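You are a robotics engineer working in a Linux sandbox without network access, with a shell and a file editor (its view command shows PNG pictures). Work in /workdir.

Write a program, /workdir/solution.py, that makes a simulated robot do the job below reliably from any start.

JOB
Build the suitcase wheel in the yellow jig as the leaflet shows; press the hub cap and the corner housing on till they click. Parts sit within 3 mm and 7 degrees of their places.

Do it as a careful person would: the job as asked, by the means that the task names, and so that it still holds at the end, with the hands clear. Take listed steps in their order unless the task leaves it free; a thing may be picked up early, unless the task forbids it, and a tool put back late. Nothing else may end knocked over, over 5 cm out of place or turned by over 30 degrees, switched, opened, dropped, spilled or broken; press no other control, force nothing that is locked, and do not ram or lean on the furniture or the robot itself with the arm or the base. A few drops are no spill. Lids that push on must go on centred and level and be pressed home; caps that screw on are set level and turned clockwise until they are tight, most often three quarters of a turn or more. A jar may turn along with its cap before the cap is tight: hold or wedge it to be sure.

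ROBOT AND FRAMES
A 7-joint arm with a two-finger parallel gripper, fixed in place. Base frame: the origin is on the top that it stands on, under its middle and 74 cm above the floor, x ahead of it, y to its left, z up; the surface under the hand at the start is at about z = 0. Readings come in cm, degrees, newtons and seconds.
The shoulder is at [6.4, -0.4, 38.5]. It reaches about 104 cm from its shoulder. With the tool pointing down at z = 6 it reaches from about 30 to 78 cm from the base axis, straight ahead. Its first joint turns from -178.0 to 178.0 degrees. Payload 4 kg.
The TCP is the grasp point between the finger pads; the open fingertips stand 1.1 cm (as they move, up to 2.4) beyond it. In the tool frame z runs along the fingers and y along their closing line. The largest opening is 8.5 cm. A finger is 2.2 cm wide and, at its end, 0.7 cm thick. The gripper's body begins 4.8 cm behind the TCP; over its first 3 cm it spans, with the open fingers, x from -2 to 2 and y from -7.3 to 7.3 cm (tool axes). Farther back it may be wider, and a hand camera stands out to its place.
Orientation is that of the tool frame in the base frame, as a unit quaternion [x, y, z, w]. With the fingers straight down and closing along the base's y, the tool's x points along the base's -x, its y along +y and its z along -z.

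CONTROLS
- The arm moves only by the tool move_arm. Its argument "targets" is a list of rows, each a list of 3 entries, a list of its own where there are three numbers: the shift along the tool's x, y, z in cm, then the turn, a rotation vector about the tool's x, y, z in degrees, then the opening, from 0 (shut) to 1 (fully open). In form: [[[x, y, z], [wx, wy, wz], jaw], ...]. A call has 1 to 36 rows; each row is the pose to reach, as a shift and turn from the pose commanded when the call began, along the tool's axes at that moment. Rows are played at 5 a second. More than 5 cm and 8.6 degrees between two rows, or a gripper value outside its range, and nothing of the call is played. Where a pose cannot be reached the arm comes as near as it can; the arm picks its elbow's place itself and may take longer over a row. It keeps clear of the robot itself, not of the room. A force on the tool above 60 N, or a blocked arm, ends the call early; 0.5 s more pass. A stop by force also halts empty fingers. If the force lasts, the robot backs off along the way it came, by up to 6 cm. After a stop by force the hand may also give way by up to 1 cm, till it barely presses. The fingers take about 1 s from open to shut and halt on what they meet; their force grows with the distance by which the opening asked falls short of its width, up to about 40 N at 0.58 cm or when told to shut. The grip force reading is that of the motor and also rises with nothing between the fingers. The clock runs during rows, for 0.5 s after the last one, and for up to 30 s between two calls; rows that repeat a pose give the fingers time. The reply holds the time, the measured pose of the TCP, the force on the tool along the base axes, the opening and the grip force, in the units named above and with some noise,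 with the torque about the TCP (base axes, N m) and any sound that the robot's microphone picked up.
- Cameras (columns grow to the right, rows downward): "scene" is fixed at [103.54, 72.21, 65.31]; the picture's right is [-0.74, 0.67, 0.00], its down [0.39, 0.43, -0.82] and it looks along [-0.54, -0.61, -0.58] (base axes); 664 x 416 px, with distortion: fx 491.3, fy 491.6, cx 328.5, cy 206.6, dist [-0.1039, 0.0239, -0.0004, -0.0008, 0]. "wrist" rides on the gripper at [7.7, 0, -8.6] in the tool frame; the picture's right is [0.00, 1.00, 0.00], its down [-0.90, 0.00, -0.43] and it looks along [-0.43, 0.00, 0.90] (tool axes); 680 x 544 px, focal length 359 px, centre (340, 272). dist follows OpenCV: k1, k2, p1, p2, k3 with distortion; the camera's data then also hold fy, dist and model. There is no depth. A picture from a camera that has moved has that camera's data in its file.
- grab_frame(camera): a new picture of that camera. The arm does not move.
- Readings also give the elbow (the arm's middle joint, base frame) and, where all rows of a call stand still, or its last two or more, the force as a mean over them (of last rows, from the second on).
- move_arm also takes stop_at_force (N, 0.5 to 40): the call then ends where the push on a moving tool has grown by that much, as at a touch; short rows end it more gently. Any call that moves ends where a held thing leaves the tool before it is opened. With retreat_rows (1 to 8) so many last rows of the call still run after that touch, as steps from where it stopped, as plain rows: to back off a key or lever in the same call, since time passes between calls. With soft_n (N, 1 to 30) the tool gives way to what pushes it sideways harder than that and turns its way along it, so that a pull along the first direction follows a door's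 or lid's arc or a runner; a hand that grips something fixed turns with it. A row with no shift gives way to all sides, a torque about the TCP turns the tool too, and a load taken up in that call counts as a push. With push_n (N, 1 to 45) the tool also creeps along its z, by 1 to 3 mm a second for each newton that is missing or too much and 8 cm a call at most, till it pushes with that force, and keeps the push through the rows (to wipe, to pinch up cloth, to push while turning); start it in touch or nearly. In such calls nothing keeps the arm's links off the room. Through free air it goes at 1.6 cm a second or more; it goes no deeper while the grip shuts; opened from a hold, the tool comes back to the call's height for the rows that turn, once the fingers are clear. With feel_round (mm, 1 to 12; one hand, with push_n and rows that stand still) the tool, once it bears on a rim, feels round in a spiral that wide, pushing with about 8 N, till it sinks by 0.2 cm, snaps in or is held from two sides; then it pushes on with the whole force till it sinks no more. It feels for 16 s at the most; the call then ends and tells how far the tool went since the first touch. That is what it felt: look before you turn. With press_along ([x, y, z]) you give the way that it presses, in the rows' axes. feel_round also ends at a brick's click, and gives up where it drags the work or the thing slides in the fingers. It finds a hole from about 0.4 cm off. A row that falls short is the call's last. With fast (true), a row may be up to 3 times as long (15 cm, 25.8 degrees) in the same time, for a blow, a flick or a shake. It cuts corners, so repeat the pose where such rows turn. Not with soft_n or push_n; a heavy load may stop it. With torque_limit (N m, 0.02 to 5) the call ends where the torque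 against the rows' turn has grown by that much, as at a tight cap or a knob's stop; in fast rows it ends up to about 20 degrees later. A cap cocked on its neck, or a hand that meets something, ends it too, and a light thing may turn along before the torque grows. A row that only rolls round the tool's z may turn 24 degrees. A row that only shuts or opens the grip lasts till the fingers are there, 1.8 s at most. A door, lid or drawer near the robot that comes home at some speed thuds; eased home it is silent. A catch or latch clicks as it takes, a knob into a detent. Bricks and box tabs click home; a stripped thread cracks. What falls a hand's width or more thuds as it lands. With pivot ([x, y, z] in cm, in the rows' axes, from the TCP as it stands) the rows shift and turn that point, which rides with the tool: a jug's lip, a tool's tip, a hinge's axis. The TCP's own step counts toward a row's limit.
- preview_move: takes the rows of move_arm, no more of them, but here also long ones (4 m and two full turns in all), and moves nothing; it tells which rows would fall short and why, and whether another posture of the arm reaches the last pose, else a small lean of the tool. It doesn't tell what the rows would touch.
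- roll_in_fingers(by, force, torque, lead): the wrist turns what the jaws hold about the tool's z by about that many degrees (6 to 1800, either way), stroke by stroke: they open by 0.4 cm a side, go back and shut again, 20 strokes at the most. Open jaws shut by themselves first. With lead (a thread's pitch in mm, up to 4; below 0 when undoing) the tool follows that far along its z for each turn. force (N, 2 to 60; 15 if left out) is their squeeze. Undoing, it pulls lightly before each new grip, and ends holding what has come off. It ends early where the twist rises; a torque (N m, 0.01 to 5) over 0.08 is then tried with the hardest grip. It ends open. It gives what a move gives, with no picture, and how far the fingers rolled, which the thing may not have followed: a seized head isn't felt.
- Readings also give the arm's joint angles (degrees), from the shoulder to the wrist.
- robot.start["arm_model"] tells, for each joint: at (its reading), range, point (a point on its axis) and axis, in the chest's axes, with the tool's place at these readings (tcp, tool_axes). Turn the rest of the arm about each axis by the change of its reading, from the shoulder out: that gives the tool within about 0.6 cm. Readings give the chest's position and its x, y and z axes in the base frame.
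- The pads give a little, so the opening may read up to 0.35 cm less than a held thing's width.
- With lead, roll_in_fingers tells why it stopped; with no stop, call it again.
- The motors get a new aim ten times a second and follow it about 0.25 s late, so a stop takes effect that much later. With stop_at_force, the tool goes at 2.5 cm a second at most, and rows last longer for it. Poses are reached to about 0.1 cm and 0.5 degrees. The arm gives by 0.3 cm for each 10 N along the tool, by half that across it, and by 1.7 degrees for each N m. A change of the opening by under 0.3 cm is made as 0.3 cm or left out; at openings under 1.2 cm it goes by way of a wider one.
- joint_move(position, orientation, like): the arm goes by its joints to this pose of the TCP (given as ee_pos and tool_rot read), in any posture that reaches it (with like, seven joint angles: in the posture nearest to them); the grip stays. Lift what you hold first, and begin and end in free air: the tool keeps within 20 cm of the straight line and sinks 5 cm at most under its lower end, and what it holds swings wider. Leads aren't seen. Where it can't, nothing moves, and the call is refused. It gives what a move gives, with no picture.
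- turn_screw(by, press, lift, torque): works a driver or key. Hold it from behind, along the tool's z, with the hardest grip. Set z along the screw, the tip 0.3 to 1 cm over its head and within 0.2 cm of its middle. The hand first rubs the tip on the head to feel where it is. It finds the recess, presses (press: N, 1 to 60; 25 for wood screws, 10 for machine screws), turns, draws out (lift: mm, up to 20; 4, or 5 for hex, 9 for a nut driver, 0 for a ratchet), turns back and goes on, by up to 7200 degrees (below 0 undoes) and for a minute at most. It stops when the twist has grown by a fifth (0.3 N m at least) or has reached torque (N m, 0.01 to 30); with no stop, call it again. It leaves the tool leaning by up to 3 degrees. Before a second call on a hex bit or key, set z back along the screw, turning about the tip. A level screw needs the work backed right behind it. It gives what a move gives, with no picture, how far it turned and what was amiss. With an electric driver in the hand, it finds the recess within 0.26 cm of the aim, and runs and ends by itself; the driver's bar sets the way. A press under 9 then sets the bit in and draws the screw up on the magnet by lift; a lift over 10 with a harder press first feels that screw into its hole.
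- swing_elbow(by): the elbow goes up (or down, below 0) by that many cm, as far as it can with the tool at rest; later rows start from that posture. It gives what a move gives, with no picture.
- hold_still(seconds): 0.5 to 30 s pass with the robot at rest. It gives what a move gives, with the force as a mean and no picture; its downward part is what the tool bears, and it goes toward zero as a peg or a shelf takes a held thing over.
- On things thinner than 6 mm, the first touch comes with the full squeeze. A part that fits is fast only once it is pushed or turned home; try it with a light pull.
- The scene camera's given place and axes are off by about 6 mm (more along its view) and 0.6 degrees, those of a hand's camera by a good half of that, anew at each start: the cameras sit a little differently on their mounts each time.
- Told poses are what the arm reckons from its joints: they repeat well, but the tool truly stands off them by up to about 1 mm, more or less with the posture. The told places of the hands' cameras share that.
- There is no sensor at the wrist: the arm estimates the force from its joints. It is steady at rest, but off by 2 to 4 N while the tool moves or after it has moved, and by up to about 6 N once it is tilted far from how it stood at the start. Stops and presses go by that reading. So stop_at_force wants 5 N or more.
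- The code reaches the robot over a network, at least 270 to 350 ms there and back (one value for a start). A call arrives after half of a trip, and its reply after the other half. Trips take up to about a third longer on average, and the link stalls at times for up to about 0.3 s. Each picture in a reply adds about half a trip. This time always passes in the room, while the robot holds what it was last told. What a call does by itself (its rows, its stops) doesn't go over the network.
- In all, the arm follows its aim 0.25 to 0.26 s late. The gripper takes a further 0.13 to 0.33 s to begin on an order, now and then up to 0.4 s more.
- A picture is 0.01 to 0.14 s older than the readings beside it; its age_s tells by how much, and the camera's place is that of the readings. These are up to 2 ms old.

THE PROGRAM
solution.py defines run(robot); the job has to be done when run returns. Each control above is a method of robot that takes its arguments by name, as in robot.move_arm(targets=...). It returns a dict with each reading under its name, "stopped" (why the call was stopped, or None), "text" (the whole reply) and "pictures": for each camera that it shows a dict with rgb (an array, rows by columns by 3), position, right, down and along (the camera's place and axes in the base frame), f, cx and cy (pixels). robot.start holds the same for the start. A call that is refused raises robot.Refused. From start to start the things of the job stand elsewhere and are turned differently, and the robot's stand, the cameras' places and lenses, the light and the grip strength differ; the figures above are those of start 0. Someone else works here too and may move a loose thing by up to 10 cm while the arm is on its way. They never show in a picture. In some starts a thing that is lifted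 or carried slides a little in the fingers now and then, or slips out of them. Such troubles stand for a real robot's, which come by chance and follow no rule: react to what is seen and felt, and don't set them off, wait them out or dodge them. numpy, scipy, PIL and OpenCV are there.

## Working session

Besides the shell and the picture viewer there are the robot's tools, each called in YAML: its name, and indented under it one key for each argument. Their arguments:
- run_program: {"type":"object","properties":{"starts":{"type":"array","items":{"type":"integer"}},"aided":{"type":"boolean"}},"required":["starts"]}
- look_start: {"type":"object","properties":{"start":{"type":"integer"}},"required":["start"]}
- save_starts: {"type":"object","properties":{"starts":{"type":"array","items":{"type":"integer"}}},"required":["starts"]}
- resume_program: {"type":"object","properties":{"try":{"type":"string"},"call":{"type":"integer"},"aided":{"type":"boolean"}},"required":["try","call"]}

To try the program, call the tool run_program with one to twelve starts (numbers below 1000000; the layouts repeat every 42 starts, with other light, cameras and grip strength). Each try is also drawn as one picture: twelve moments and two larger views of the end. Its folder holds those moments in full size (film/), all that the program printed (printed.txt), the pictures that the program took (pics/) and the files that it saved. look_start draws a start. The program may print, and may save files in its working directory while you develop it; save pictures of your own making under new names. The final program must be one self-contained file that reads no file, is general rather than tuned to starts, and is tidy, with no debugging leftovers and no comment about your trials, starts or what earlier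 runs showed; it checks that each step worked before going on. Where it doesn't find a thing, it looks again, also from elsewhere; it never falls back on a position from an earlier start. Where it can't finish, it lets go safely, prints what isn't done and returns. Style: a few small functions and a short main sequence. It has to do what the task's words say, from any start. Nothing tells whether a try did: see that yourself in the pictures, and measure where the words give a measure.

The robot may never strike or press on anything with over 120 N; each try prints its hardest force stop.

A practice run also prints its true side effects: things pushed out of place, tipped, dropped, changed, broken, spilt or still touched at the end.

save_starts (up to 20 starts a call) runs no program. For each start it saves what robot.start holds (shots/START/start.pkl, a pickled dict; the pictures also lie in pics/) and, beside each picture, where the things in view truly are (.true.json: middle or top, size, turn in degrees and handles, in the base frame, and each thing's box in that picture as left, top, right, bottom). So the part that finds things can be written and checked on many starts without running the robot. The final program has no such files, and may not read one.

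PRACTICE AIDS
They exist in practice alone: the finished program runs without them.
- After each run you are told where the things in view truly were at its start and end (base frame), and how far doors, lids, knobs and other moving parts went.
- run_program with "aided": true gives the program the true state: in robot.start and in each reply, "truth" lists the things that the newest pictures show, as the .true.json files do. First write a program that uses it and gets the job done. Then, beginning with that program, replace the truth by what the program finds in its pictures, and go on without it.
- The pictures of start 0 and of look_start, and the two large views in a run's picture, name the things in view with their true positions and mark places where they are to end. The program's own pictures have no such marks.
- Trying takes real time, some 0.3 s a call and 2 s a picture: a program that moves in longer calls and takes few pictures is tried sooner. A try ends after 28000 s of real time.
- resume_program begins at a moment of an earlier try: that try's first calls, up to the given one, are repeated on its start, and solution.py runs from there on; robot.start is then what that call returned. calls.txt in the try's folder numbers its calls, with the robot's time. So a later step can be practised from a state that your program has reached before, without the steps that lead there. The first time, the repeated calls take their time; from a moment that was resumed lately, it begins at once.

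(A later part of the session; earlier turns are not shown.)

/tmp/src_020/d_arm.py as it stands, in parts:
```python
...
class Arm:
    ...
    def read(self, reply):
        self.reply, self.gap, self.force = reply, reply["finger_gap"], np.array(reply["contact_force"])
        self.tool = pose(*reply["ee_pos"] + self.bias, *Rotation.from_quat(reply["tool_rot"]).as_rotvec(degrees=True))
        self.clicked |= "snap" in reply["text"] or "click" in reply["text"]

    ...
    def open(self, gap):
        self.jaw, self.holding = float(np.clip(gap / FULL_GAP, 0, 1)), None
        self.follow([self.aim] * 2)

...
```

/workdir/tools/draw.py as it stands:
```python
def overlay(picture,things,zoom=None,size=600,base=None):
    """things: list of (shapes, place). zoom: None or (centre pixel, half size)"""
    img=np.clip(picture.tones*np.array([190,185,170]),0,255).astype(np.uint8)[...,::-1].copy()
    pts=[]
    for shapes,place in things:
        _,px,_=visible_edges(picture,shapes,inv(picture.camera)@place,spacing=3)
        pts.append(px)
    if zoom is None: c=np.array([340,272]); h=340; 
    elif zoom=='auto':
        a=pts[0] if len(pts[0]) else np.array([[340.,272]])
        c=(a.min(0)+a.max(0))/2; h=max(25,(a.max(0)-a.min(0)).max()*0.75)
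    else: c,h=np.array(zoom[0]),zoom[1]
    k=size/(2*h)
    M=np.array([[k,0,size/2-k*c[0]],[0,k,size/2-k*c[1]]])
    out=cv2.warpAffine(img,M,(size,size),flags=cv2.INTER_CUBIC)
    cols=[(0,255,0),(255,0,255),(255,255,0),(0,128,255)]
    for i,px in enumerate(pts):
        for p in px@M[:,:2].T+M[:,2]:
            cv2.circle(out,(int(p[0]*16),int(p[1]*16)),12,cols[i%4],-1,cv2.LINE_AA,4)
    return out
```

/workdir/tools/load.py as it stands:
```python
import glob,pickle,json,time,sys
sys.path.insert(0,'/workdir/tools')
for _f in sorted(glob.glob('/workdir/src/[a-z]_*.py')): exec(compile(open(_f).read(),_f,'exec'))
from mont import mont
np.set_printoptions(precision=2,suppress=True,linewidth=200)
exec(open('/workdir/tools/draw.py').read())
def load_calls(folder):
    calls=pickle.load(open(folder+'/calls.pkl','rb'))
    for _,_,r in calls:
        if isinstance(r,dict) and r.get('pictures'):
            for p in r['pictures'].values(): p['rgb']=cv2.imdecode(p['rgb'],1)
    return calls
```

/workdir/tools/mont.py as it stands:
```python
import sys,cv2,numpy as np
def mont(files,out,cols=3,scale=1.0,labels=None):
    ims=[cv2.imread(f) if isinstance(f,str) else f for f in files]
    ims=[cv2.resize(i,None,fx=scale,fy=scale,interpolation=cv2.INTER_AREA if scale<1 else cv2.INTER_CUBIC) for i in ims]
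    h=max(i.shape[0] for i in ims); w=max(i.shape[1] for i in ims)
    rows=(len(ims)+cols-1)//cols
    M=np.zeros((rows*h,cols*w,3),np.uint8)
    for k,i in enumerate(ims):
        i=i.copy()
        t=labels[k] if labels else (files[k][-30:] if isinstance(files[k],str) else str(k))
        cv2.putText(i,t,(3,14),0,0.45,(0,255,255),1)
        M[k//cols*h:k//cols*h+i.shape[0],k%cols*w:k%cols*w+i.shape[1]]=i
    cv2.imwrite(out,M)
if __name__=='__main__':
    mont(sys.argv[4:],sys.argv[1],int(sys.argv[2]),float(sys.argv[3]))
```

```bash
cd /workdir; python tools/show.py runs/018_start10 5 22 -a | cut -c1-200 | grep -v notice| head -24; echo; python tools/show.py runs/020_start25 5 18 -a | cut -c1-200 | grep -v notice| head -24;  echo; python tools/show.py runs/017_start25 5 18 -a | cut -c1-200 | grep -v notice| head -24; echo; python tools/show.py runs/020_start2 5 30 -a | cut -c1-200 | grep -v notice| head -40
```

```text
#6 move n=7 t=13.6 p=[46.56, 8.73, 35.03] F=[-0.2, -0.8, 1.0] gap=8.52 el=80 q7=-3   err=[-4, 2, -2] 0.3
   grip axle pin at [74.15 -3.89  0.02] polar [68.26 -3.27  5.39 -0.   -0.    3.27]
#8 move n=2 t=16.8 p=[46.59, 8.72, 35.04] F=[-0.5, -0.9, 0.9] gap=2.56 el=80 q7=-3   err=[0, 0, 0] 0.3
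#9 move n=14 t=20.5 p=[74.06, -3.85, 10.98] F=[1.0, -0.8, -0.3] gap=2.56 el=54 q7=0   err=[2, 7, -3] 0.2
   measure axle pin [74.07 -3.84 -0.17] d [-0.08  0.05 -0.19] tilt [0.08 0.01] m 0.83
   grip axle pin at [74.07 -3.84 -0.17] polar [68.18 -3.23  5.21 -0.01  0.08  3.23]
#11 move n=12 t=26.0 p=[74.04, -3.85, 5.89] F=[0.3, 0.8, 1.8] gap=2.56 el=51 q7=0 {'stop_at_force': 8}  err=[7, 2, 7] 0.3
   measure axle pin [74.1  -3.84 -0.06] d [ 0.04 -0.    0.11] tilt [0.18 0.02] m 0.65
#13 move n=6 t=28.5 p=[74.06, -3.87, 5.39] F=[0.1, 0.6, 0.2] gap=2.56 el=51 q7=0 {'stop_at_force': 6}  err=[5, 0, 6] 0.3
#14 move n=2 t=30.4 p=[74.06, -3.86, 5.37] F=[-0.2, 0.4, 0.3] gap=0.6 el=51 q7=0   err=[3, 1, 2] 0.3
   track axle pin [-0.06 -0.    5.43] d [ 0.15 -0.25  0.  ] [-0.06 -0.    0.01] m 0.57
#16 move n=6 t=33.0 p=[74.02, -3.85, 7.44] F=[-0.6, 1.1, 1.6] gap=0.6 el=52 q7=0   err=[-2, 2, 9] 0.3
   seat tool yaw in jig -180 [ 56.38  12.13   6.65  -0.21  -0.57 -12.14]
#17 move n=11 t=36.0 p=[60.97, 11.8, 12.93] F=[0.0, 0.1, 0.2] gap=0.6 el=65 q7=-17   err=[-3, -1, -1] 0.2
   track axle pin [-0.06  0.    5.43] d [-0.03  0.06 -0.  ] [ 0.  0. -0.] m 0.55
   jig [61.08 11.85 -0.05] yaw 179.99 [-0.13  0.01] m 0.76
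#19 move n=5 t=38.5 p=[61.01, 11.83, 7.53] F=[1.7, 0.6, -0.1] gap=0.6 el=62 q7=-18   err=[2, 0, -1] 0.2
   track axle pin [-0.06 -0.    5.4 ] d [ 0.02 -0.25  0.  ] [-0.   -0.   -0.03] m 0.57
   jig [61.08 11.88 -0.1 ] yaw 179.92 [-0.02  0.04] m 0.70
#21 move n=9 t=41.9 p=[61.01, 11.88, 6.47] F=[-0.5, 0.3, 0.5] gap=0.6 el=61 q7=-18 {'stop_at_force': 7} stopped in row 9: touch err=[3, 1, 46] 0.1
ENDED AT axle pin [-0.03 -0.02 -0.04] stroke 0.25 aside (0, 0)
#22 move n=2 t=43.3 p=[61.02, 11.88, 6.47] F=[-0.4, 0.3, 0.4] gap=1.48 el=61 q7=-18   err=[1, 0, 0] 0.0

#6 move n=5 t=15.0 p=[43.46, 19.49, 33.39] F=[1.2, -1.1, 1.3] gap=8.52 el=80 q7=9   err=[-4, -2, -2] 0.2
   grip axle pin at [40.37 30.61  0.  ] lean 0 polar [46.03 41.69  5.37 -0.    0.   -1.69]
#8 move n=2 t=18.6 p=[43.46, 19.49, 33.4] F=[1.2, -1.2, 1.2] gap=2.64 el=80 q7=9   err=[-3, -1, 0] 0.2
#9 move n=10 t=21.4 p=[40.34, 30.61, 10.97] F=[1.3, -1.1, 1.1] gap=2.64 el=68 q7=18   err=[4, 2, -2] 0.2
   measure axle pin [40.4  30.46 -0.1 ] d [ 0.03 -0.15 -0.1 ] tilt [ 0.2  -0.07] m 0.72
   grip axle pin at [40.4  30.46 -0.1 ] lean 0 polar [45.96 41.51  5.27  0.19  0.1  -1.51]
#11 move n=12 t=25.5 p=[40.38, 30.45, 5.87] F=[1.5, -1.3, 1.9] gap=2.64 el=65 q7=19 {'stop_at_force': 8}  err=[4, 3, 1] 0.2
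   measure axle pin [40.43 30.45 -0.02] d [ 0.04 -0.01  0.08] tilt [ 0.19 -0.01] m 0.60
#13 move n=6 t=28.2 p=[40.34, 30.44, 5.36] F=[1.3, -0.5, 1.1] gap=2.64 el=64 q7=19 {'stop_at_force': 6}  err=[-3, 0, 1] 0.2
#14 move n=2 t=30.0 p=[40.33, 30.44, 5.35] F=[1.3, -0.5, 1.2] gap=0.6 el=64 q7=19   err=[-3, 0, 0] 0.2
   track axle pin [-0.01 -0.01  5.38] d [-0. -0. -0.] [0. 0. 0.] m 0.52
#16 move n=6 t=32.9 p=[40.4, 30.45, 7.33] F=[0.1, -1.2, -0.4] gap=0.6 el=66 q7=19   err=[5, 1, -2] 0.2
   seat tool yaw in jig 0 [41.82 27.46  6.63  0.27 -0.   17.4 ]
#17 move n=10 t=34.4 p=[41.3, 27.79, 14.51] F=[0.7, 0.3, 0.6] gap=0.0 el=71 q7=21  stopped in row 5: the held thing left the tool; the commanded pose is now the measured one err=lost
TROUBLE it slipped out of the fingers
#18 move n=2 t=36.1 p=[41.26, 27.79, 14.51] F=[0.7, 0.0, 0.8] gap=2.6 el=71 q7=20   err=[-4, 0, 0] 0.2

#6 move n=5 t=13.2 p=[42.84, 19.24, 35.0] F=[0.7, -0.1, 0.9] gap=8.52 el=80 q7=6   err=[-4, 7, -6] 0.1
   grip axle pin at [40.36 30.54 -0.03] polar [45.97 41.63  5.34 -0.    0.   -1.63]
#8 move n=2 t=16.8 p=[42.85, 19.24, 35.0] F=[0.7, -0.2, 0.9] gap=2.64 el=80 q7=6   err=[-2, 5, -4] 0.1
#9 move n=10 t=19.7 p=[40.29, 30.55, 11.06] F=[1.0, -1.1, 1.0] gap=2.64 el=68 q7=18   err=[1, 2, 4] 0.2
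   measure axle pin [40.35 30.37 -0.19] d [-0.02 -0.18 -0.15] tilt [0.03 0.08] m 0.74
   grip axle pin at [40.35 30.37 -0.19] polar [45.85 41.49  5.18 -0.04  0.08 -1.49]
#11 move n=12 t=23.8 p=[40.27, 30.36, 5.8] F=[0.6, -1.1, 1.4] gap=2.64 el=65 q7=20 {'stop_at_force': 8}  err=[0, 0, -1] 0.2
   measure axle pin [40.4  30.41 -0.02] d [0.06 0.04 0.17] tilt [0.17 0.09] m 0.56
#13 move n=6 t=26.4 p=[40.28, 30.38, 5.32] F=[0.5, -0.9, 0.3] gap=2.64 el=65 q7=20 {'stop_at_force': 6}  err=[-6, -2, -6] 0.3
#14 move n=2 t=28.3 p=[40.28, 30.39, 5.34] F=[0.6, -0.9, 0.4] gap=0.6 el=65 q7=20   err=[-4, -1, -2] 0.3
   track axle pin [0.04 0.01 5.36] d [-0.18 -0.39 -0.  ] [0.04 0.01 0.02] m 0.52
#16 move n=6 t=30.9 p=[40.34, 30.39, 7.4] F=[1.0, -1.1, -0.8] gap=0.6 el=66 q7=19   err=[3, -1, 5] 0.3
   seat tool yaw in jig -0 [41.69 27.36  6.57  0.42 -0.24 17.43]
#17 move n=10 t=33.9 p=[43.0, 19.14, 12.87] F=[0.9, 0.6, 1.4] gap=0.6 el=71 q7=35   err=[4, -1, -1] 0.4
   track axle pin [ 0.05 -0.    5.35] d [ 0.05 -0.06 -0.  ] [ 0.01 -0.01 -0.01] m 0.57
   jig [43.13 19.14 -0.09] yaw 44.83 [0.14 0.1 ] m 0.74

#6 move n=4 t=15.1 p=[47.6, -7.55, 33.39] F=[1.7, 0.8, 1.1] gap=8.53 el=79 q7=-14   err=[3, 4, -4] 0.1
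   grip axle pin at [60.37  4.2  -0.02] lean 0 polar [54.54  4.42  5.35 -0.    0.   -4.42]
#8 move n=2 t=18.9 p=[47.59, -7.56, 33.39] F=[1.6, 0.8, 1.1] gap=2.64 el=79 q7=-14   err=[1, 2, -3] 0.1
#9 move n=11 t=22.0 p=[60.27, 4.34, 11.0] F=[0.6, 0.3, 0.8] gap=2.64 el=63 q7=-28   err=[-1, 5, 0] 0.3
   measure axle pin [60.21  4.11 -0.13] d [-0.17 -0.09 -0.11] tilt [ 0.15 -0.09] m 0.74
   grip axle pin at [60.21  4.11 -0.13] lean 0 polar [54.38  4.33  5.25  0.1   0.14 -4.33]
#11 move n=12 t=27.0 p=[60.12, 4.22, 5.81] F=[0.0, -0.7, 0.9] gap=2.64 el=59 q7=-31 {'stop_at_force': 8}  err=[1, 0, -5] 0.4
   measure axle pin [60.2   4.09 -0.15] d [-0.01 -0.02 -0.02] tilt [ 0.09 -0.07] m 0.61
#13 move n=6 t=29.6 p=[60.03, 4.23, 5.29] F=[0.0, -0.1, 0.6] gap=2.64 el=59 q7=-31 {'stop_at_force': 6}  err=[-5, 2, 5] 0.4
#14 move n=2 t=31.6 p=[60.03, 4.24, 5.28] F=[0.0, 0.0, 0.7] gap=0.61 el=59 q7=-31   err=[-3, 2, 3] 0.3
   track axle pin [-1.72  0.19  5.46] d [ 0.  0. -0.] [0. 0. 0.] m 0.44
#16 move n=6 t=34.4 p=[60.1, 4.26, 7.31] F=[0.3, -0.1, -0.6] gap=0.61 el=61 q7=-30   err=[5, 4, 5] 0.3
   seat tool yaw in jig 10 [ 38.13 -10.48   6.88   8.32 -22.34  20.26]
#17 move n=15 t=38.3 p=[43.32, -6.92, 13.22] F=[1.7, -0.8, 0.3] gap=0.61 el=73 q7=-15   err=[-2, -11, 2] 0.3
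   track axle pin [-1.52  0.2   5.  ] d [-0.1  -0.06 -0.05] [ 0.2   0.01 -0.46] m 0.46
   jig [44.11 -7.02 -0.04] yaw -0.11 [ 0.19 -0.1 ] m 0.81
#19 move n=5 t=40.8 p=[43.28, -6.78, 7.28] F=[2.2, 0.3, -0.3] gap=0.61 el=66 q7=-7   err=[-6, 4, -2] 0.2
   track axle pin [-1.84  0.2   5.76] d [-0.03  0.22 -0.01] [-0.32  0.    0.76] m 0.52
   jig [44.1  -7.03 -0.05] yaw -0.05 [ 0.17 -0.15] m 0.79
#21 move n=2 t=42.8 p=[43.32, -6.82, 8.08] F=[0.7, 0.4, -2.0] gap=0.61 el=67 q7=-8   err=[0, 1, -3] 0.4
   track axle pin [-1.83  0.21  5.79] d [-0.06  0.29 -0.03] [0.01 0.   0.03] m 0.51
   jig [44.12 -7.04 -0.04] yaw -0.07 [ 0.19 -0.15] m 0.80
#23 move n=9 t=46.3 p=[43.32, -6.78, 6.7] F=[1.4, 0.2, 0.4] gap=0.61 el=66 q7=-7 {'stop_at_force': 7}  err=[-3, 6, 0] 0.4
ENDED AT axle pin [-0.03  0.05 -0.5 ] stroke 0.25 aside (0, 0)
#24 move n=2 t=48.0 p=[43.32, -6.78, 6.71] F=[1.3, 0.0, 0.5] gap=1.48 el=66 q7=-7   err=[-2, 4, 1] 0.2
#25 move n=6 t=50.0 p=[43.33, -6.89, 13.68] F=[1.0, -0.2, -0.7] gap=1.48 el=73 q7=-16   err=[0, -8, -2] 0.4
   jig [44.14 -7.03 -0.02] yaw -0.06 [ 0.26 -0.27] m 0.81
   measure axle pin [43.75 -7.15  0.98] d [-0.39 -0.11 -0.2 ] tilt [ 0.43 -0.16] m 0.25
RESTS AT [-0.39 -0.12 -0.2 ] 0.25 lean 0.2
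   jig [44.14 -7.02 -0.03] yaw -0.10 [ 0.19 -0.04] m 0.83
   measure axle pin [44.15 -7.03  1.56] d [ 0.01 -0.01  0.39] tilt [-0.11 -0.2 ] m 0.26
RESTS AT [ 0.01 -0.01  0.39] 0.26 lean 0.3
TROUBLE it does not sit in its place
#28 move n=2 t=52.8 p=[43.35, -6.89, 13.77] F=[1.0, 0.5, -1.1] gap=2.61 el=74 q7=-16   err=[2, -6, 7] 0.2
#29 move n=2 t=54.0 p=[43.42, -6.88, 14.5] F=[1.3, 0.4, -0.7] gap=2.61 el=74 q7=-18   err=[8, -3, -1] 0.4
#30 move n=2 t=56.4 p=[43.39, -6.87, 14.47] F=[1.4, 0.6, -0.6] gap=8.53 el=74 q7=-18   err=[3, -1, -4] 0.2
```

View /workdir/runs/020_start2/ov0.jpg

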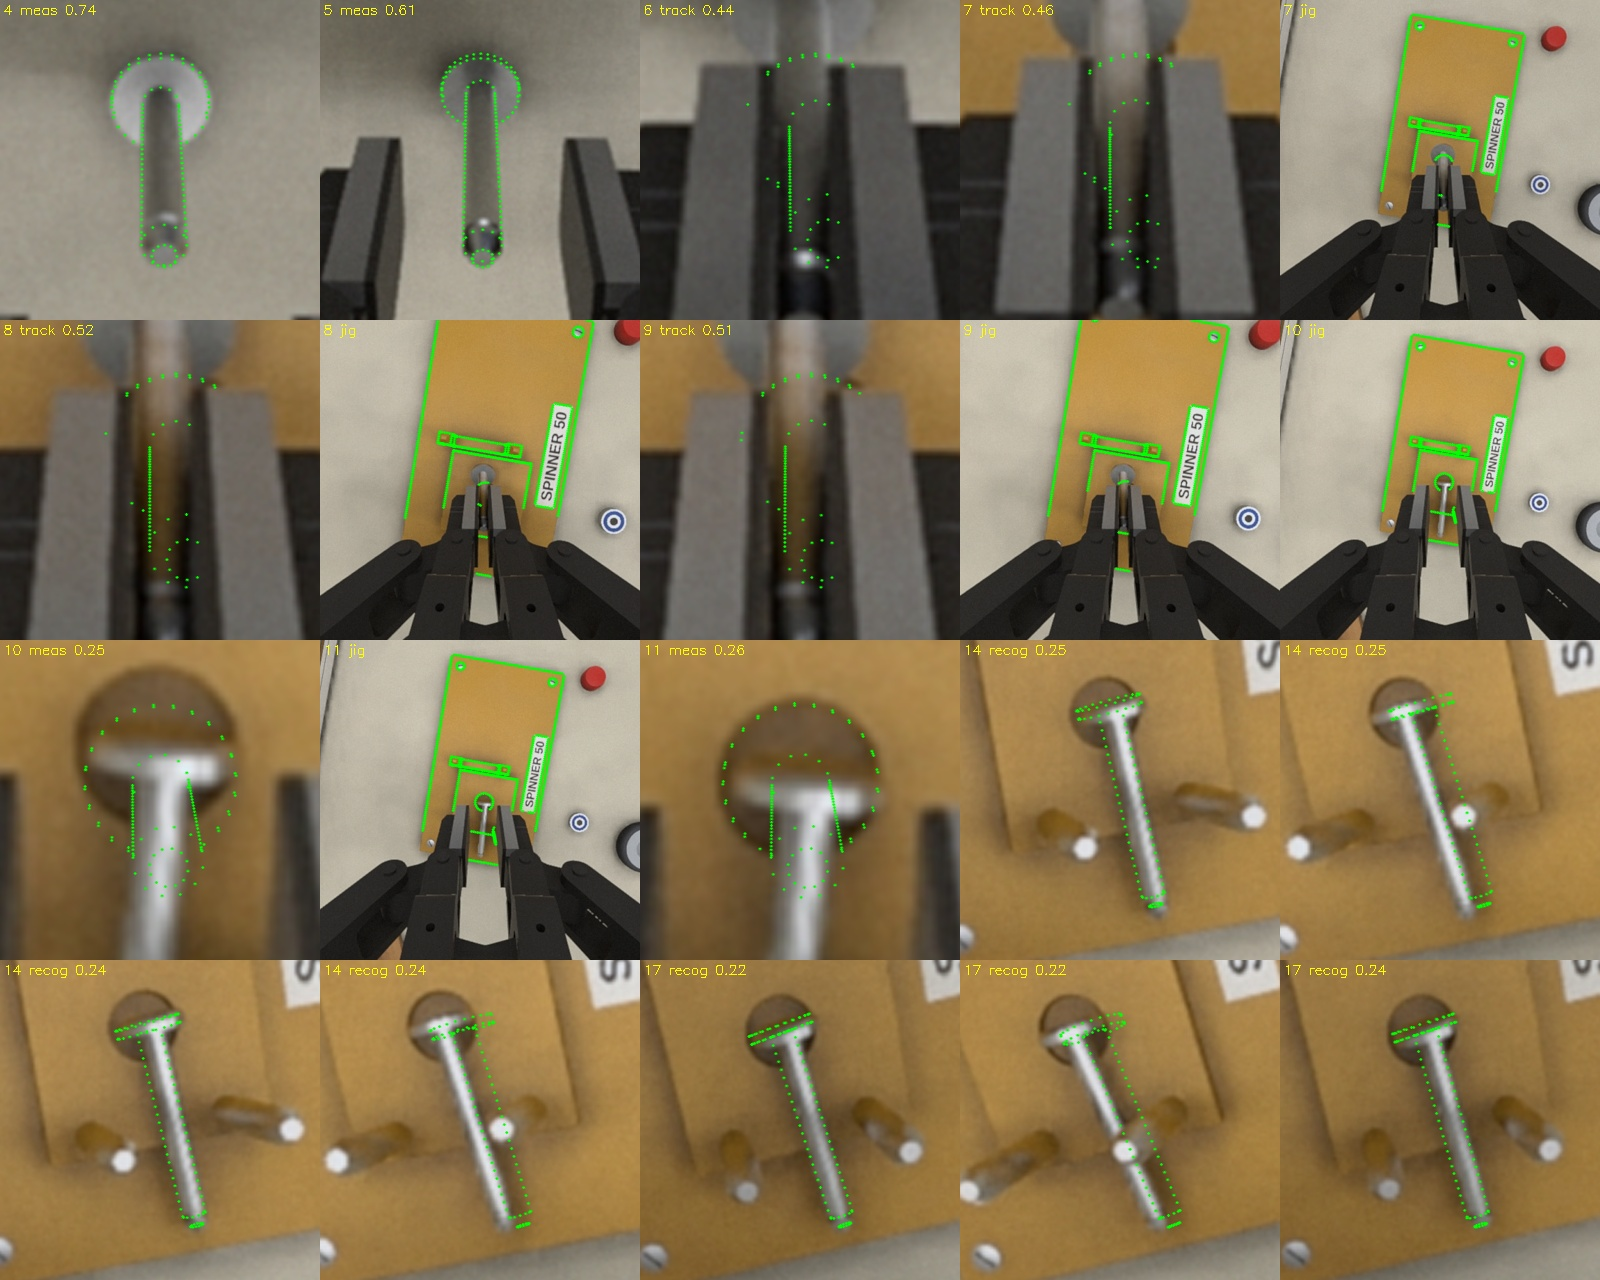

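View /workdir/runs/020_start10/ov0.jpg

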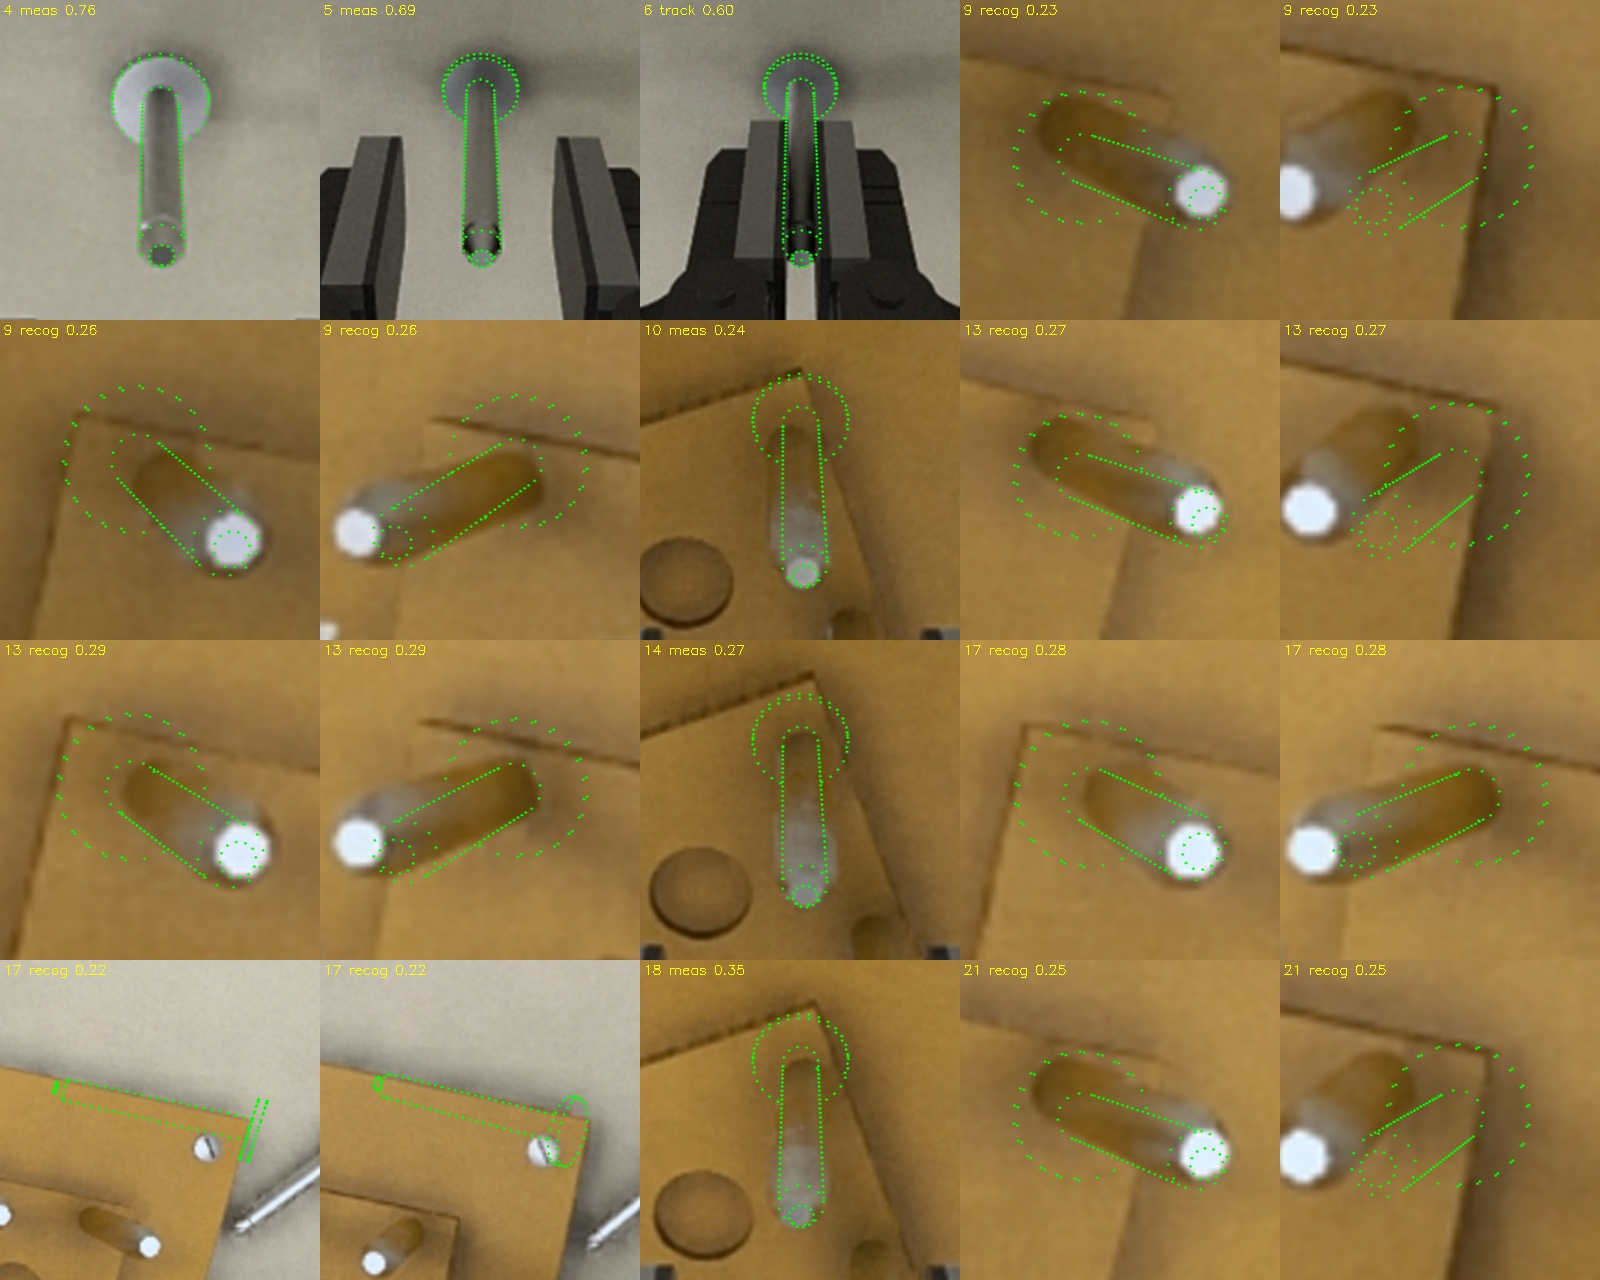

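```bash
cd /workdir; sed -n '/^def track/,/^def confirm/p' /tmp/src_018b/g_work.py; for s in 10 1 25; do echo == $s; grep -E "RECOG|TROUBLE|grip |measure" runs/020_start$s/log.txt | cut -c1-170 | head -24; done
```

```text
def track(arm, picture, part, held):
    """The part's pose in the hand, measured anew: it may have slid down between the pads, or moved freely."""
    picture.screens = [(pads(arm.gap), picture.tool)]
    place = picture.tool @ held
    pivot = inv(place) @ pose(*apply(picture.tool, (0, 0, fingertip(arm.gap) - 0.3)), rz=yaw_of(picture.tool @ pose(rz=-90)))
    pivot = pivot @ pose(rz=90)
    tight, loose = (0.015, 0.015, 0.1, 0.2, 0.4, 0.2), (0.15, 0.02, 0.15, 0.3, 3, 0.3)
    guesses = [(raised(place, -slide), tight, 0.03 * bool(slide)) for slide in (0, 0.25, 0.5, 0.8, 1.1, 1.5, -0.25, -0.5)]
    swung = [place @ pivot @ pose(0, 0, -slide, ry=turn) @ inv(pivot) for slide in (0, 0.5) for turn in range(-24, 25, 4)]
    guesses += [(guess, loose, 0.08) for guess in (place, search(picture, part.shapes, swung, 0.5))]
    fits = [(refine([picture], part.shapes, guess, spread, pivot), doubt) for guess, spread, doubt in guesses]
    return best((inv(picture.tool) @ place, match - doubt) for (place, match), doubt in fits)


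def confirm(bench, picture, part, place, slack):
== 10
   grip axle pin at [74.24 -3.86  0.08] lean 0 polar [68.35 -3.23  5.45 -0.   -0.    3.23] 
   measure axle pin [74.18 -3.81 -0.1 ] d [-0.06  0.05 -0.18] tilt [0.17 0.02] m 0.76
   grip axle pin at [74.18 -3.81 -0.1 ] lean 0 polar [68.3  -3.2   5.27 -0.03  0.17  3.2 ] 
   measure axle pin [74.19 -3.82 -0.04] d [ 0.01 -0.01  0.06] tilt [0.14 0.08] m 0.69
#17 move n=11 t=35.7 p=[65.91, 7.24, 14.54] F=[-0.3, 0.2, 0.3] gap=0.0 el=63 q7=-11  heard: thud | stopped in row 8: the held thing left the tool; the commanded pose is n
TROUBLE it slipped out of the fingers
RECOGNISED axle pin [63.16  9.5  -0.55] up [-0.02  0.05  1.  ] low -0.66 m 0.23
RECOGNISED axle pin [63.77 13.88  0.11] up [-0.    0.09  1.  ] low -0.03 m 0.26
   grip axle pin at [63.77 13.88  0.11] lean 5 polar [59.04 13.21  5.46  3.34 -3.99 58.89] 
   measure axle pin [63.8  13.74  0.26] d [ 0.03 -0.14  0.15] tilt [-2.99 -4.14] m 0.24
TROUBLE it is no longer where it was seen
RECOGNISED axle pin [63.21  9.48 -0.17] up [-0.03  0.05  1.  ] low -0.28 m 0.27
RECOGNISED axle pin [63.55 13.77  0.05] up [ 0.04 -0.03  1.  ] low -0.06 m 0.29
   grip axle pin at [63.55 13.77  0.05] lean 3 polar [59.02 13.21  5.42  2.66 -1.65 56.34] 
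   measure axle pin [63.42 13.44 -0.09] d [-0.13 -0.33 -0.14] tilt [-0.63 -2.93] m 0.27
TROUBLE it is no longer where it was seen
RECOGNISED axle pin [63.52 13.81  0.1 ] up [ 0.07 -0.01  1.  ] low -0.02 m 0.28
RECOGNISED axle pin [66.8   6.83  2.24] up [ 0.9  -0.19 -0.4 ] low -0.14 m 0.22
   grip axle pin at [63.52 13.81  0.1 ] lean 4 polar [59.13 13.14  5.46  3.98 -0.31 56.46] 
   measure axle pin [63.45 13.71  0.25] d [-0.07 -0.1   0.14] tilt [ 0.33 -3.84] m 0.35
TROUBLE it is no longer where it was seen
RECOGNISED axle pin [63.24  9.44 -0.42] up [-0.03  0.05  1.  ] low -0.53 m 0.25
RECOGNISED axle pin [63.31 13.32 -0.3 ] up [-0.01  0.04  1.  ] low -0.40 m 0.28
   grip axle pin at [63.31 13.32 -0.3 ] lean 2 polar [59.04 13.14  5.07 -0.56  2.08 56.48] 
== 1
   grip axle pin at [62.81 30.04  0.13] lean 0 polar [64.26 27.87  5.5  -0.   -0.    2.13] 
   measure axle pin [62.88 30.04 -0.03] d [ 0.07  0.   -0.16] tilt [0.32 0.  ] m 0.75
   grip axle pin at [62.88 30.04 -0.03] lean 0 polar [64.35 27.83  5.34  0.15  0.29  2.17] 
   measure axle pin [62.91 30.05  0.02] d [0.04 0.02 0.05] tilt [ 0.42 -0.07] m 0.71
#17 move n=10 t=37.3 p=[55.73, 21.93, 12.88] F=[-1.1, -1.2, 0.7] gap=0.0 el=66 q7=-29  stopped in row 10: the held thing left the tool; the commanded pose is now the meas
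TROUBLE it slipped out of the fingers
RECOGNISED axle pin [54.98 19.5   1.66] up [ 0.6   0.74 -0.3 ] low -0.26 m 0.41
RECOGNISED axle pin [54.98 19.49  1.65] up [ 0.6   0.74 -0.3 ] low -0.28 m 0.40
   grip axle pin at [54.98 19.5   1.66] lean 107 polar [51.55 16.61  2.81 19.64  5.64 74.18] -> up [ 0.76  0.64 -0.09] slope 5
   measure axle pin [54.97 19.54  1.87] d [-0.01  0.04  0.21] tilt [ -0.33 -54.72] m 0.51
   grip axle pin at [54.97 19.54  1.87] lean 107 polar [51.07 16.45  2.69 26.39 -6.95 73.27] -> up [ 0.64  0.76 -0.09] slope 15
#30 move n=19 t=77.3 p=[55.52, 12.12, 10.33] F=[-1.1, 0.4, -0.3] gap=2.65 el=57 q7=71 {'stop_at_force': 8} the upper arm leant on something, up to 69 N | hardest press of
TROUBLE the hand met something on its way down
RECOGNISED axle pin [56.28  8.51  6.07] up [ 0.2   0.16 -0.97] low 0.67 m 0.27
RECOGNISED axle pin [55.5  12.73 -0.2 ] up [0.92 0.39 0.11] low -1.12 m 0.26
   grip axle pin at [56.28  8.51  6.07] lean 165 polar [ 50.33  11.89   5.46 -42.41 -20.46 -73.89] -> up [ 0.98  0.17 -0.09] slope 25
   measure axle pin [55.49  8.37  5.77] d [-0.79 -0.15 -0.3 ] tilt [-0.9  14.84] m 0.16
TROUBLE it is no longer where it was seen
RECOGNISED axle pin [54.83  7.83  2.8 ] up [ 0.89 -0.21 -0.4 ] low 0.33 m 0.24
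RECOGNISED axle pin [55.14  7.86  2.84] up [ 0.89 -0.21 -0.41] low 0.37 m 0.25
RECOGNISED axle pin [56.25  6.86  5.12] up [-0.32 -0.5  -0.81] low 0.52 m 0.22
RECOGNISED axle pin [56.28  7.01  5.83] up [ 0.34  0.29 -0.89] low 0.80 m 0.24
RECOGNISED axle pin [54.96 19.57  1.9 ] up [ 0.58 -0.75 -0.32] low -0.12 m 0.38
RECOGNISED axle pin [54.96 19.57  1.92] up [ 0.58 -0.75 -0.32] low -0.10 m 0.39
== 25
   grip axle pin at [40.37 30.61  0.  ] lean 0 polar [46.03 41.69  5.37 -0.    0.   -1.69] 
   measure axle pin [40.4  30.46 -0.1 ] d [ 0.03 -0.15 -0.1 ] tilt [ 0.2  -0.07] m 0.72
   grip axle pin at [40.4  30.46 -0.1 ] lean 0 polar [45.96 41.51  5.27  0.19  0.1  -1.51] 
   measure axle pin [40.43 30.45 -0.02] d [ 0.04 -0.01  0.08] tilt [ 0.19 -0.01] m 0.60
#17 move n=10 t=34.4 p=[41.3, 27.79, 14.51] F=[0.7, 0.3, 0.6] gap=0.0 el=71 q7=21  stopped in row 5: the held thing left the tool; the commanded pose is now the measured 
TROUBLE it slipped out of the fingers
RECOGNISED axle pin [44.75 24.36  5.07] up [ 0.21 -0.49 -0.84] low 0.36 m 0.16
RECOGNISED axle pin [43.1  26.19  0.91] up [-0.05 -1.    0.02] low 0.06 m 0.32
   grip axle pin at [43.1  26.19  0.91] lean 89 polar [ 41.79  36.9    3.29 -21.45  13.3   -7.44] -> up [ 0.34 -0.94 -0.09] slope 5
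   measure axle pin [43.14 26.18  0.81] d [ 0.04 -0.   -0.09] tilt [-48.99 -29.71] m 0.25
TROUBLE it is no longer where it was seen
RECOGNISED axle pin [43.56 25.68  0.28] up [-0.06 -1.   -0.07] low -0.58 m 0.16
RECOGNISED axle pin [43.46 23.03  1.26] up [-1.   -0.01  0.02] low 0.41 m 0.32
   grip axle pin at [43.46 23.03  1.26] lean 89 polar [ 41.7   31.95   3.53 -19.33  -3.06  13.17] -> up [-0.94 -0.34 -0.09] slope 5
   measure axle pin [43.82 24.06  0.89] d [ 0.36  1.03 -0.37] tilt [-40.74 -40.28] m 0.35
TROUBLE it is no longer where it was seen
RECOGNISED axle pin [43.44 23.02  1.44] up [-0.77 -0.64 -0.03] low 0.58 m 0.31
RECOGNISED axle pin [42.92 19.59  2.61] up [ 0.05  0.05 -1.  ] low -2.86 m 0.25
   grip axle pin at [43.44 23.02  1.44] lean 92 polar [ 41.54  32.03   3.72 -19.43  -6.39  12.75] -> up [-0.5  -0.86 -0.09] slope 5
   measure axle pin [43.42 23.62  1.  ] d [-0.02  0.59 -0.44] tilt [-40.55 -40.44] m 0.31
TROUBLE it is no longer where it was seen
RECOGNISED axle pin [43.09 26.26  1.55] up [ 0.99  0.11 -0.05] low 0.69 m 0.33
RECOGNISED axle pin [43.45 23.02  1.33] up [-0.19  0.98  0.03] low 0.50 m 0.31
   grip axle pin at [43.09 26.26  1.55] lean 93 polar [ 41.58  36.25   3.73 -13.11   7.66  -4.21] -> up [ 0.94  0.34 -0.09] slope 5
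```

```bash
cd /workdir; grep -E "^#(2[1-9]|3[0-4]) " runs/020_start1/log.txt | cut -c1-520; python - <<'E'
exec(open('tools/load.py').read())
calls=load_calls('runs/020_start1')
for i in range(24,34):
    n,k,r=calls[i]
    if 'joint angles' in r: print(i,r['joint angles'],r['elbow'],r['ee_pos'])
print(calls[30][2]['text'])
print(calls[0][2]['arm_model'])
E
```

```text
#21 move n=9 t=45.5 p=[53.28, 20.82, 33.53] F=[-0.4, 0.2, -1.2] gap=8.47 el=77 q7=-7   err=[0, -2, 1] 0.2
#22 picture 7 wrist
#23 move n=8 t=48.7 p=[49.58, 23.18, 15.54] F=[-0.9, -0.3, 0.9] gap=8.47 el=72 q7=-22   err=[1, 3, 5] 0.3
#24 picture 8 wrist
#25 move n=7 t=51.8 p=[53.34, 13.87, 15.5] F=[-0.8, 1.0, 0.3] gap=8.47 el=72 q7=-9   err=[-4, -4, 0] 0.3
#26 picture 9 wrist
#27 move n=2 t=66.7 p=[53.35, 13.89, 15.51] F=[-0.9, 1.1, 0.4] gap=2.65 el=72 q7=-9   err=[-2, -1, 1] 0.3
#28 move n=19 t=71.4 p=[57.02, 12.26, 10.43] F=[-1.1, 0.1, -1.0] gap=2.65 el=56 q7=66   err=[0, 7, -2] 0.3
#29 picture 10 wrist
#30 move n=19 t=77.3 p=[55.52, 12.12, 10.33] F=[-1.1, 0.4, -0.3] gap=2.65 el=57 q7=71 {'stop_at_force': 8} the upper arm leant on something, up to 69 N | hardest press of base, trunk or arm so far: 68 N | stops so far: 1 | stopped in row 4: the arm was blocked (upper arm on something outside); the commanded pose is now the measured one err=[46, -225, 707] 3.9
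#31 move n=2 t=78.6 p=[55.52, 12.12, 10.31] F=[-0.9, 0.5, -0.3] gap=2.65 el=57 q7=71  hardest press of base, trunk or arm so far: 68 N | stops so far: 1 err=[0, 0, -2] 0.0
#32 move n=3 t=80.1 p=[55.53, 12.11, 14.47] F=[-1.5, 0.9, -1.7] gap=2.65 el=60 q7=71  hardest press of base, trunk or arm so far: 68 N | stops so far: 1 err=[1, -1, 0] 0.2
#33 move n=2 t=82.4 p=[55.51, 12.11, 14.43] F=[-1.4, 0.8, -1.7] gap=8.53 el=60 q7=71  hardest press of base, trunk or arm so far: 68 N | stops so far: 1 err=[-1, -1, -4] 0.0
#34 move n=19 t=87.2 p=[52.85, 11.53, 33.5] F=[0.0, -0.6, -1.2] gap=8.53 el=78 q7=-10  hardest press of base, trunk or arm so far: 68 N | stops so far: 1 err=[-7, 5, -2] 0.3
25 [6.7, 37.4, -11.7, 112.2, 17.8, 16.5, -9.2] [31.29, 2.4, 72.0] [53.34, 13.87, 15.5]
27 [6.8, 37.4, -11.6, 112.2, 17.8, 16.5, -9.3] [31.29, 2.4, 72.0] [53.35, 13.89, 15.51]
28 [-19.8, 66.4, -46.7, 78.4, 27.7, 58.1, 66.0] [41.81, -13.72, 55.8] [57.02, 12.26, 10.43]
30 [-27.2, 63.9, -47.3, 91.2, 25.4, 42.0, 70.9] [39.1, -17.8, 57.4] [55.52, 12.12, 10.33]
31 [-27.2, 64.0, -47.3, 91.2, 25.4, 42.0, 70.9] [39.1, -17.8, 57.4] [55.52, 12.12, 10.31]
32 [-28.2, 60.0, -49.7, 90.8, 23.2, 46.1, 70.6] [37.5, -17.8, 59.89] [55.53, 12.11, 14.47]
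33 [-28.2, 60.1, -49.7, 90.8, 23.2, 46.1, 70.7] [37.58, -17.81, 59.89] [55.51, 12.11, 14.43]
clock: 77.3
ee_pos: [55.52, 12.12, 10.33]
tool_rot: [0.685, 0.696, 0.129, -0.173]
contact_force: [-1.1, 0.4, -0.3]
torque: [-0.35, -0.05, -0.07]
finger_gap: 2.65
gripper_force: 0.0
joint angles: [-27.2, 63.9, -47.3, 91.2, 25.4, 42.0, 70.9]
elbow: [39.1, -17.8, 57.4]
joints allow a turn about the tool's z of: [310.0, -130.0]
the upper arm leant on something, up to 69 N
chest position: [0.0, 0.01, 38.48]
chest axes: [[1.0, 0.0, 0.0], [0.0, 1.0, 0.0], [0.0, 0.0, 1.0]]
hardest press of base, trunk or arm so far: 68 N
stops so far: 1
stopped in row 4: the arm was blocked (upper arm on something outside); the commanded pose is now the measured one
{'at': [-19.3, 20.72, -46.27, 94.74, 15.67, 71.26, 149.82], 'range': [[-175.0, 175.0], [-126.0, 126.0], [-175.0, 175.0], [2.0, 145.0], [-175.0, 175.0], [-117.0, 117.0], [-175.0, 175.0]], 'point': [[6.0, 0.0, -12.83], [5.82, -0.51, 0.0], [12.64, -3.57, 19.68], [19.4, -5.47, 39.52], [36.2, 5.02, 32.99], [44.86, 10.08, 29.59], [44.86, 10.09, 12.84]], 'axis': [[0.0, 0.0, 1.0], [0.3305, 0.9438, 0.0], [-0.334, 0.1169, -0.9353], [-0.4094, 0.8758, 0.2557], [-0.8185, -0.4764, 0.3211], [-0.5031, 0.8643, -0.0001], [-0.0002, 0.0, 1.0]], 'slides': [False, False, False, False, False, False, False], 'tcp': [44.86, 10.09, -1.36], 'tool_axes': [[-1.0, -0.0004, -0.0002], [-0.0004, 1.0, 0.0], [0.0002, 0.0, -1.0]]}
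```

View /workdir/runs/020_start1/film.png

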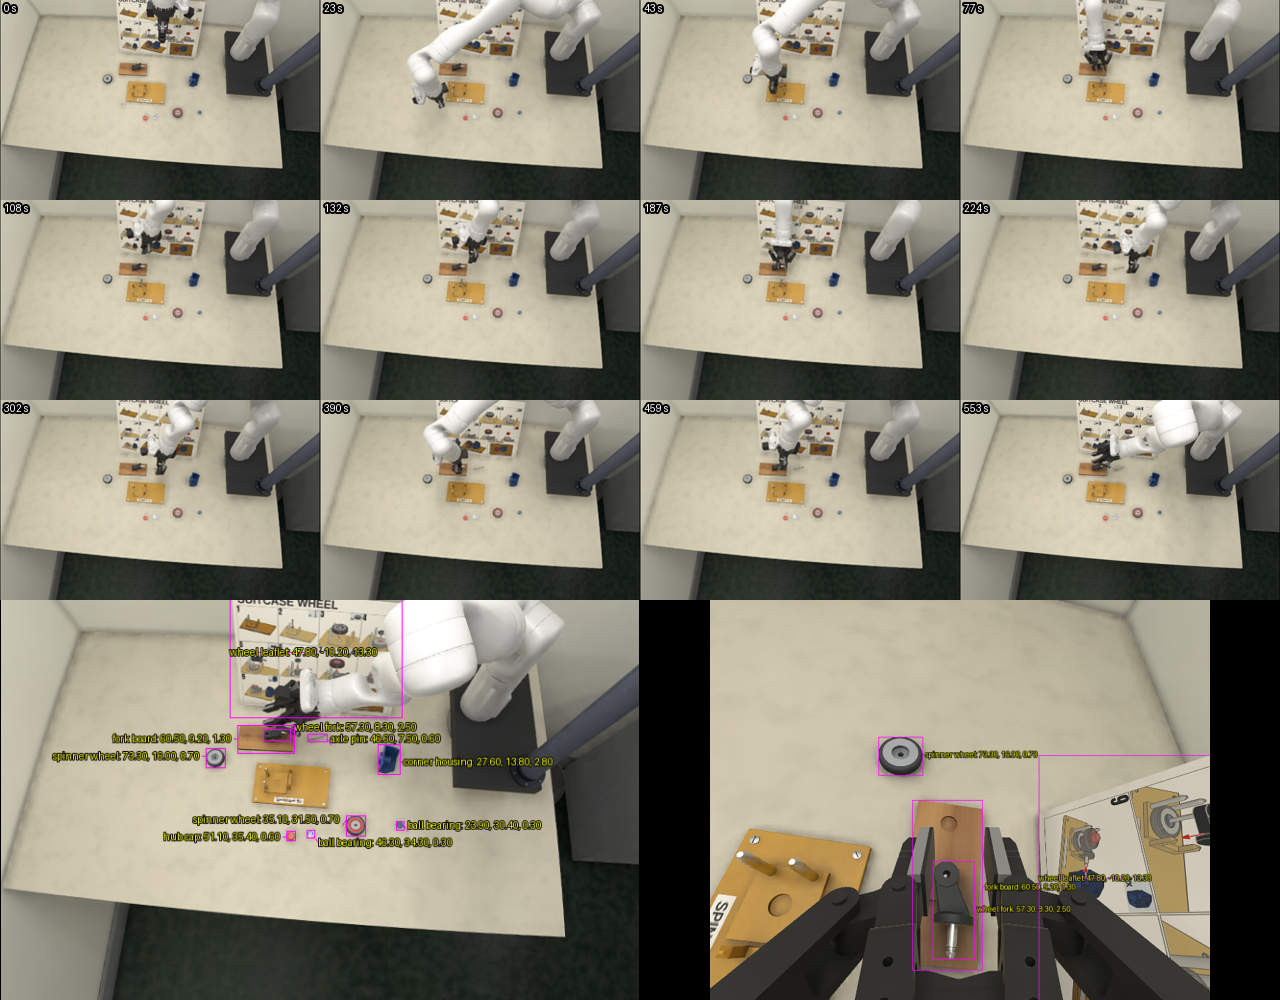

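```bash
cd /workdir
python - <<'E'
exec(open('tools/load.py').read())
import re
for f in sorted(glob.glob('runs/01[78]_start*')+glob.glob('runs/020_start[47]')):
    s=int(f.split('start')[1])
    calls=pickle.load(open(f+'/calls.pkl','rb'))
    T=[]
    for j in glob.glob(f'shots/{s}/pics/*.true.json'): 
        d=json.load(open(j)); T+= d if isinstance(d,list) else d.get('things',[])
    L=[t for t in T if 'leaflet' in t['name']]
    if not L: continue
    L=L[0]; c=np.array(L['centre'][:2]); a=np.radians(L.get('turn',L.get('yaw',0)))
    n=np.array([-np.sin(a),np.cos(a)])
    E=np.array([r['elbow'] for _,_,r in calls if isinstance(r,dict) and 'elbow' in r])
    P=np.array([r['ee_pos'] for _,_,r in calls if isinstance(r,dict) and 'elbow' in r])
    Q=np.array([r['joint angles'] for _,_,r in calls if isinstance(r,dict) and 'elbow' in r])
    d=(E[:,:2]-c)@n; k=d[3:].argmax()+3
    print(s,'shoulder %.0f'%((np.array([6,0])-c)@n),'elbow max behind %.1f'%d[k],'z %.0f'%E[k,2],'q3 range',Q[5:,2].min(),Q[5:,2].max(),'at q7',Q[k,6])
print(L)
E
```

```text
11 shoulder -52 elbow max behind -23.3 z 66 q3 range -14.8 24.8 at q7 10.5
12 shoulder -2 elbow max behind -3.8 z 80 q3 range -4.9 22.9 at q7 0.4
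25 shoulder -17 elbow max behind -14.2 z 71 q3 range 4.2 28.4 at q7 20.3
5 shoulder -25 elbow max behind -15.1 z 65 q3 range -27.2 -0.6 at q7 58.9
6 shoulder -27 elbow max behind -20.0 z 48 q3 range -1.2 14.4 at q7 8.1
7 shoulder -13 elbow max behind -14.4 z 80 q3 range -2.2 6.2 at q7 -0.6
10 shoulder -10 elbow max behind -10.5 z 80 q3 range -14.4 -3.3 at q7 -3.0
15 shoulder -20 elbow max behind -11.6 z 64 q3 range -23.5 -1.8 at q7 -8.0
17 shoulder -15 elbow max behind -14.1 z 67 q3 range -7.6 13.6 at q7 -1.3
19 shoulder -46 elbow max behind -21.6 z 59 q3 range -6.9 32.6 at q7 18.8
20 shoulder -8 elbow max behind -8.1 z 81 q3 range -16.6 3.6 at q7 -0.4
22 shoulder -18 elbow max behind -14.0 z 60 q3 range -16.6 2.1 at q7 -6.7
8 shoulder -6 elbow max behind -4.2 z 80 q3 range -36.0 4.8 at q7 -9.2
7 shoulder -13 elbow max behind -8.7 z 78 q3 range -23.3 6.6 at q7 0.7
{'name': 'wheel leaflet', 'centre': [61.8, -11.5, 13.3], 'size': [42.0, 19.3, 26.5], 'yaw': -178.0, 'tilt': 0, 'foot_top_z': [0.0, 26.5], 'box': [101, 0, 432, 517]}
```

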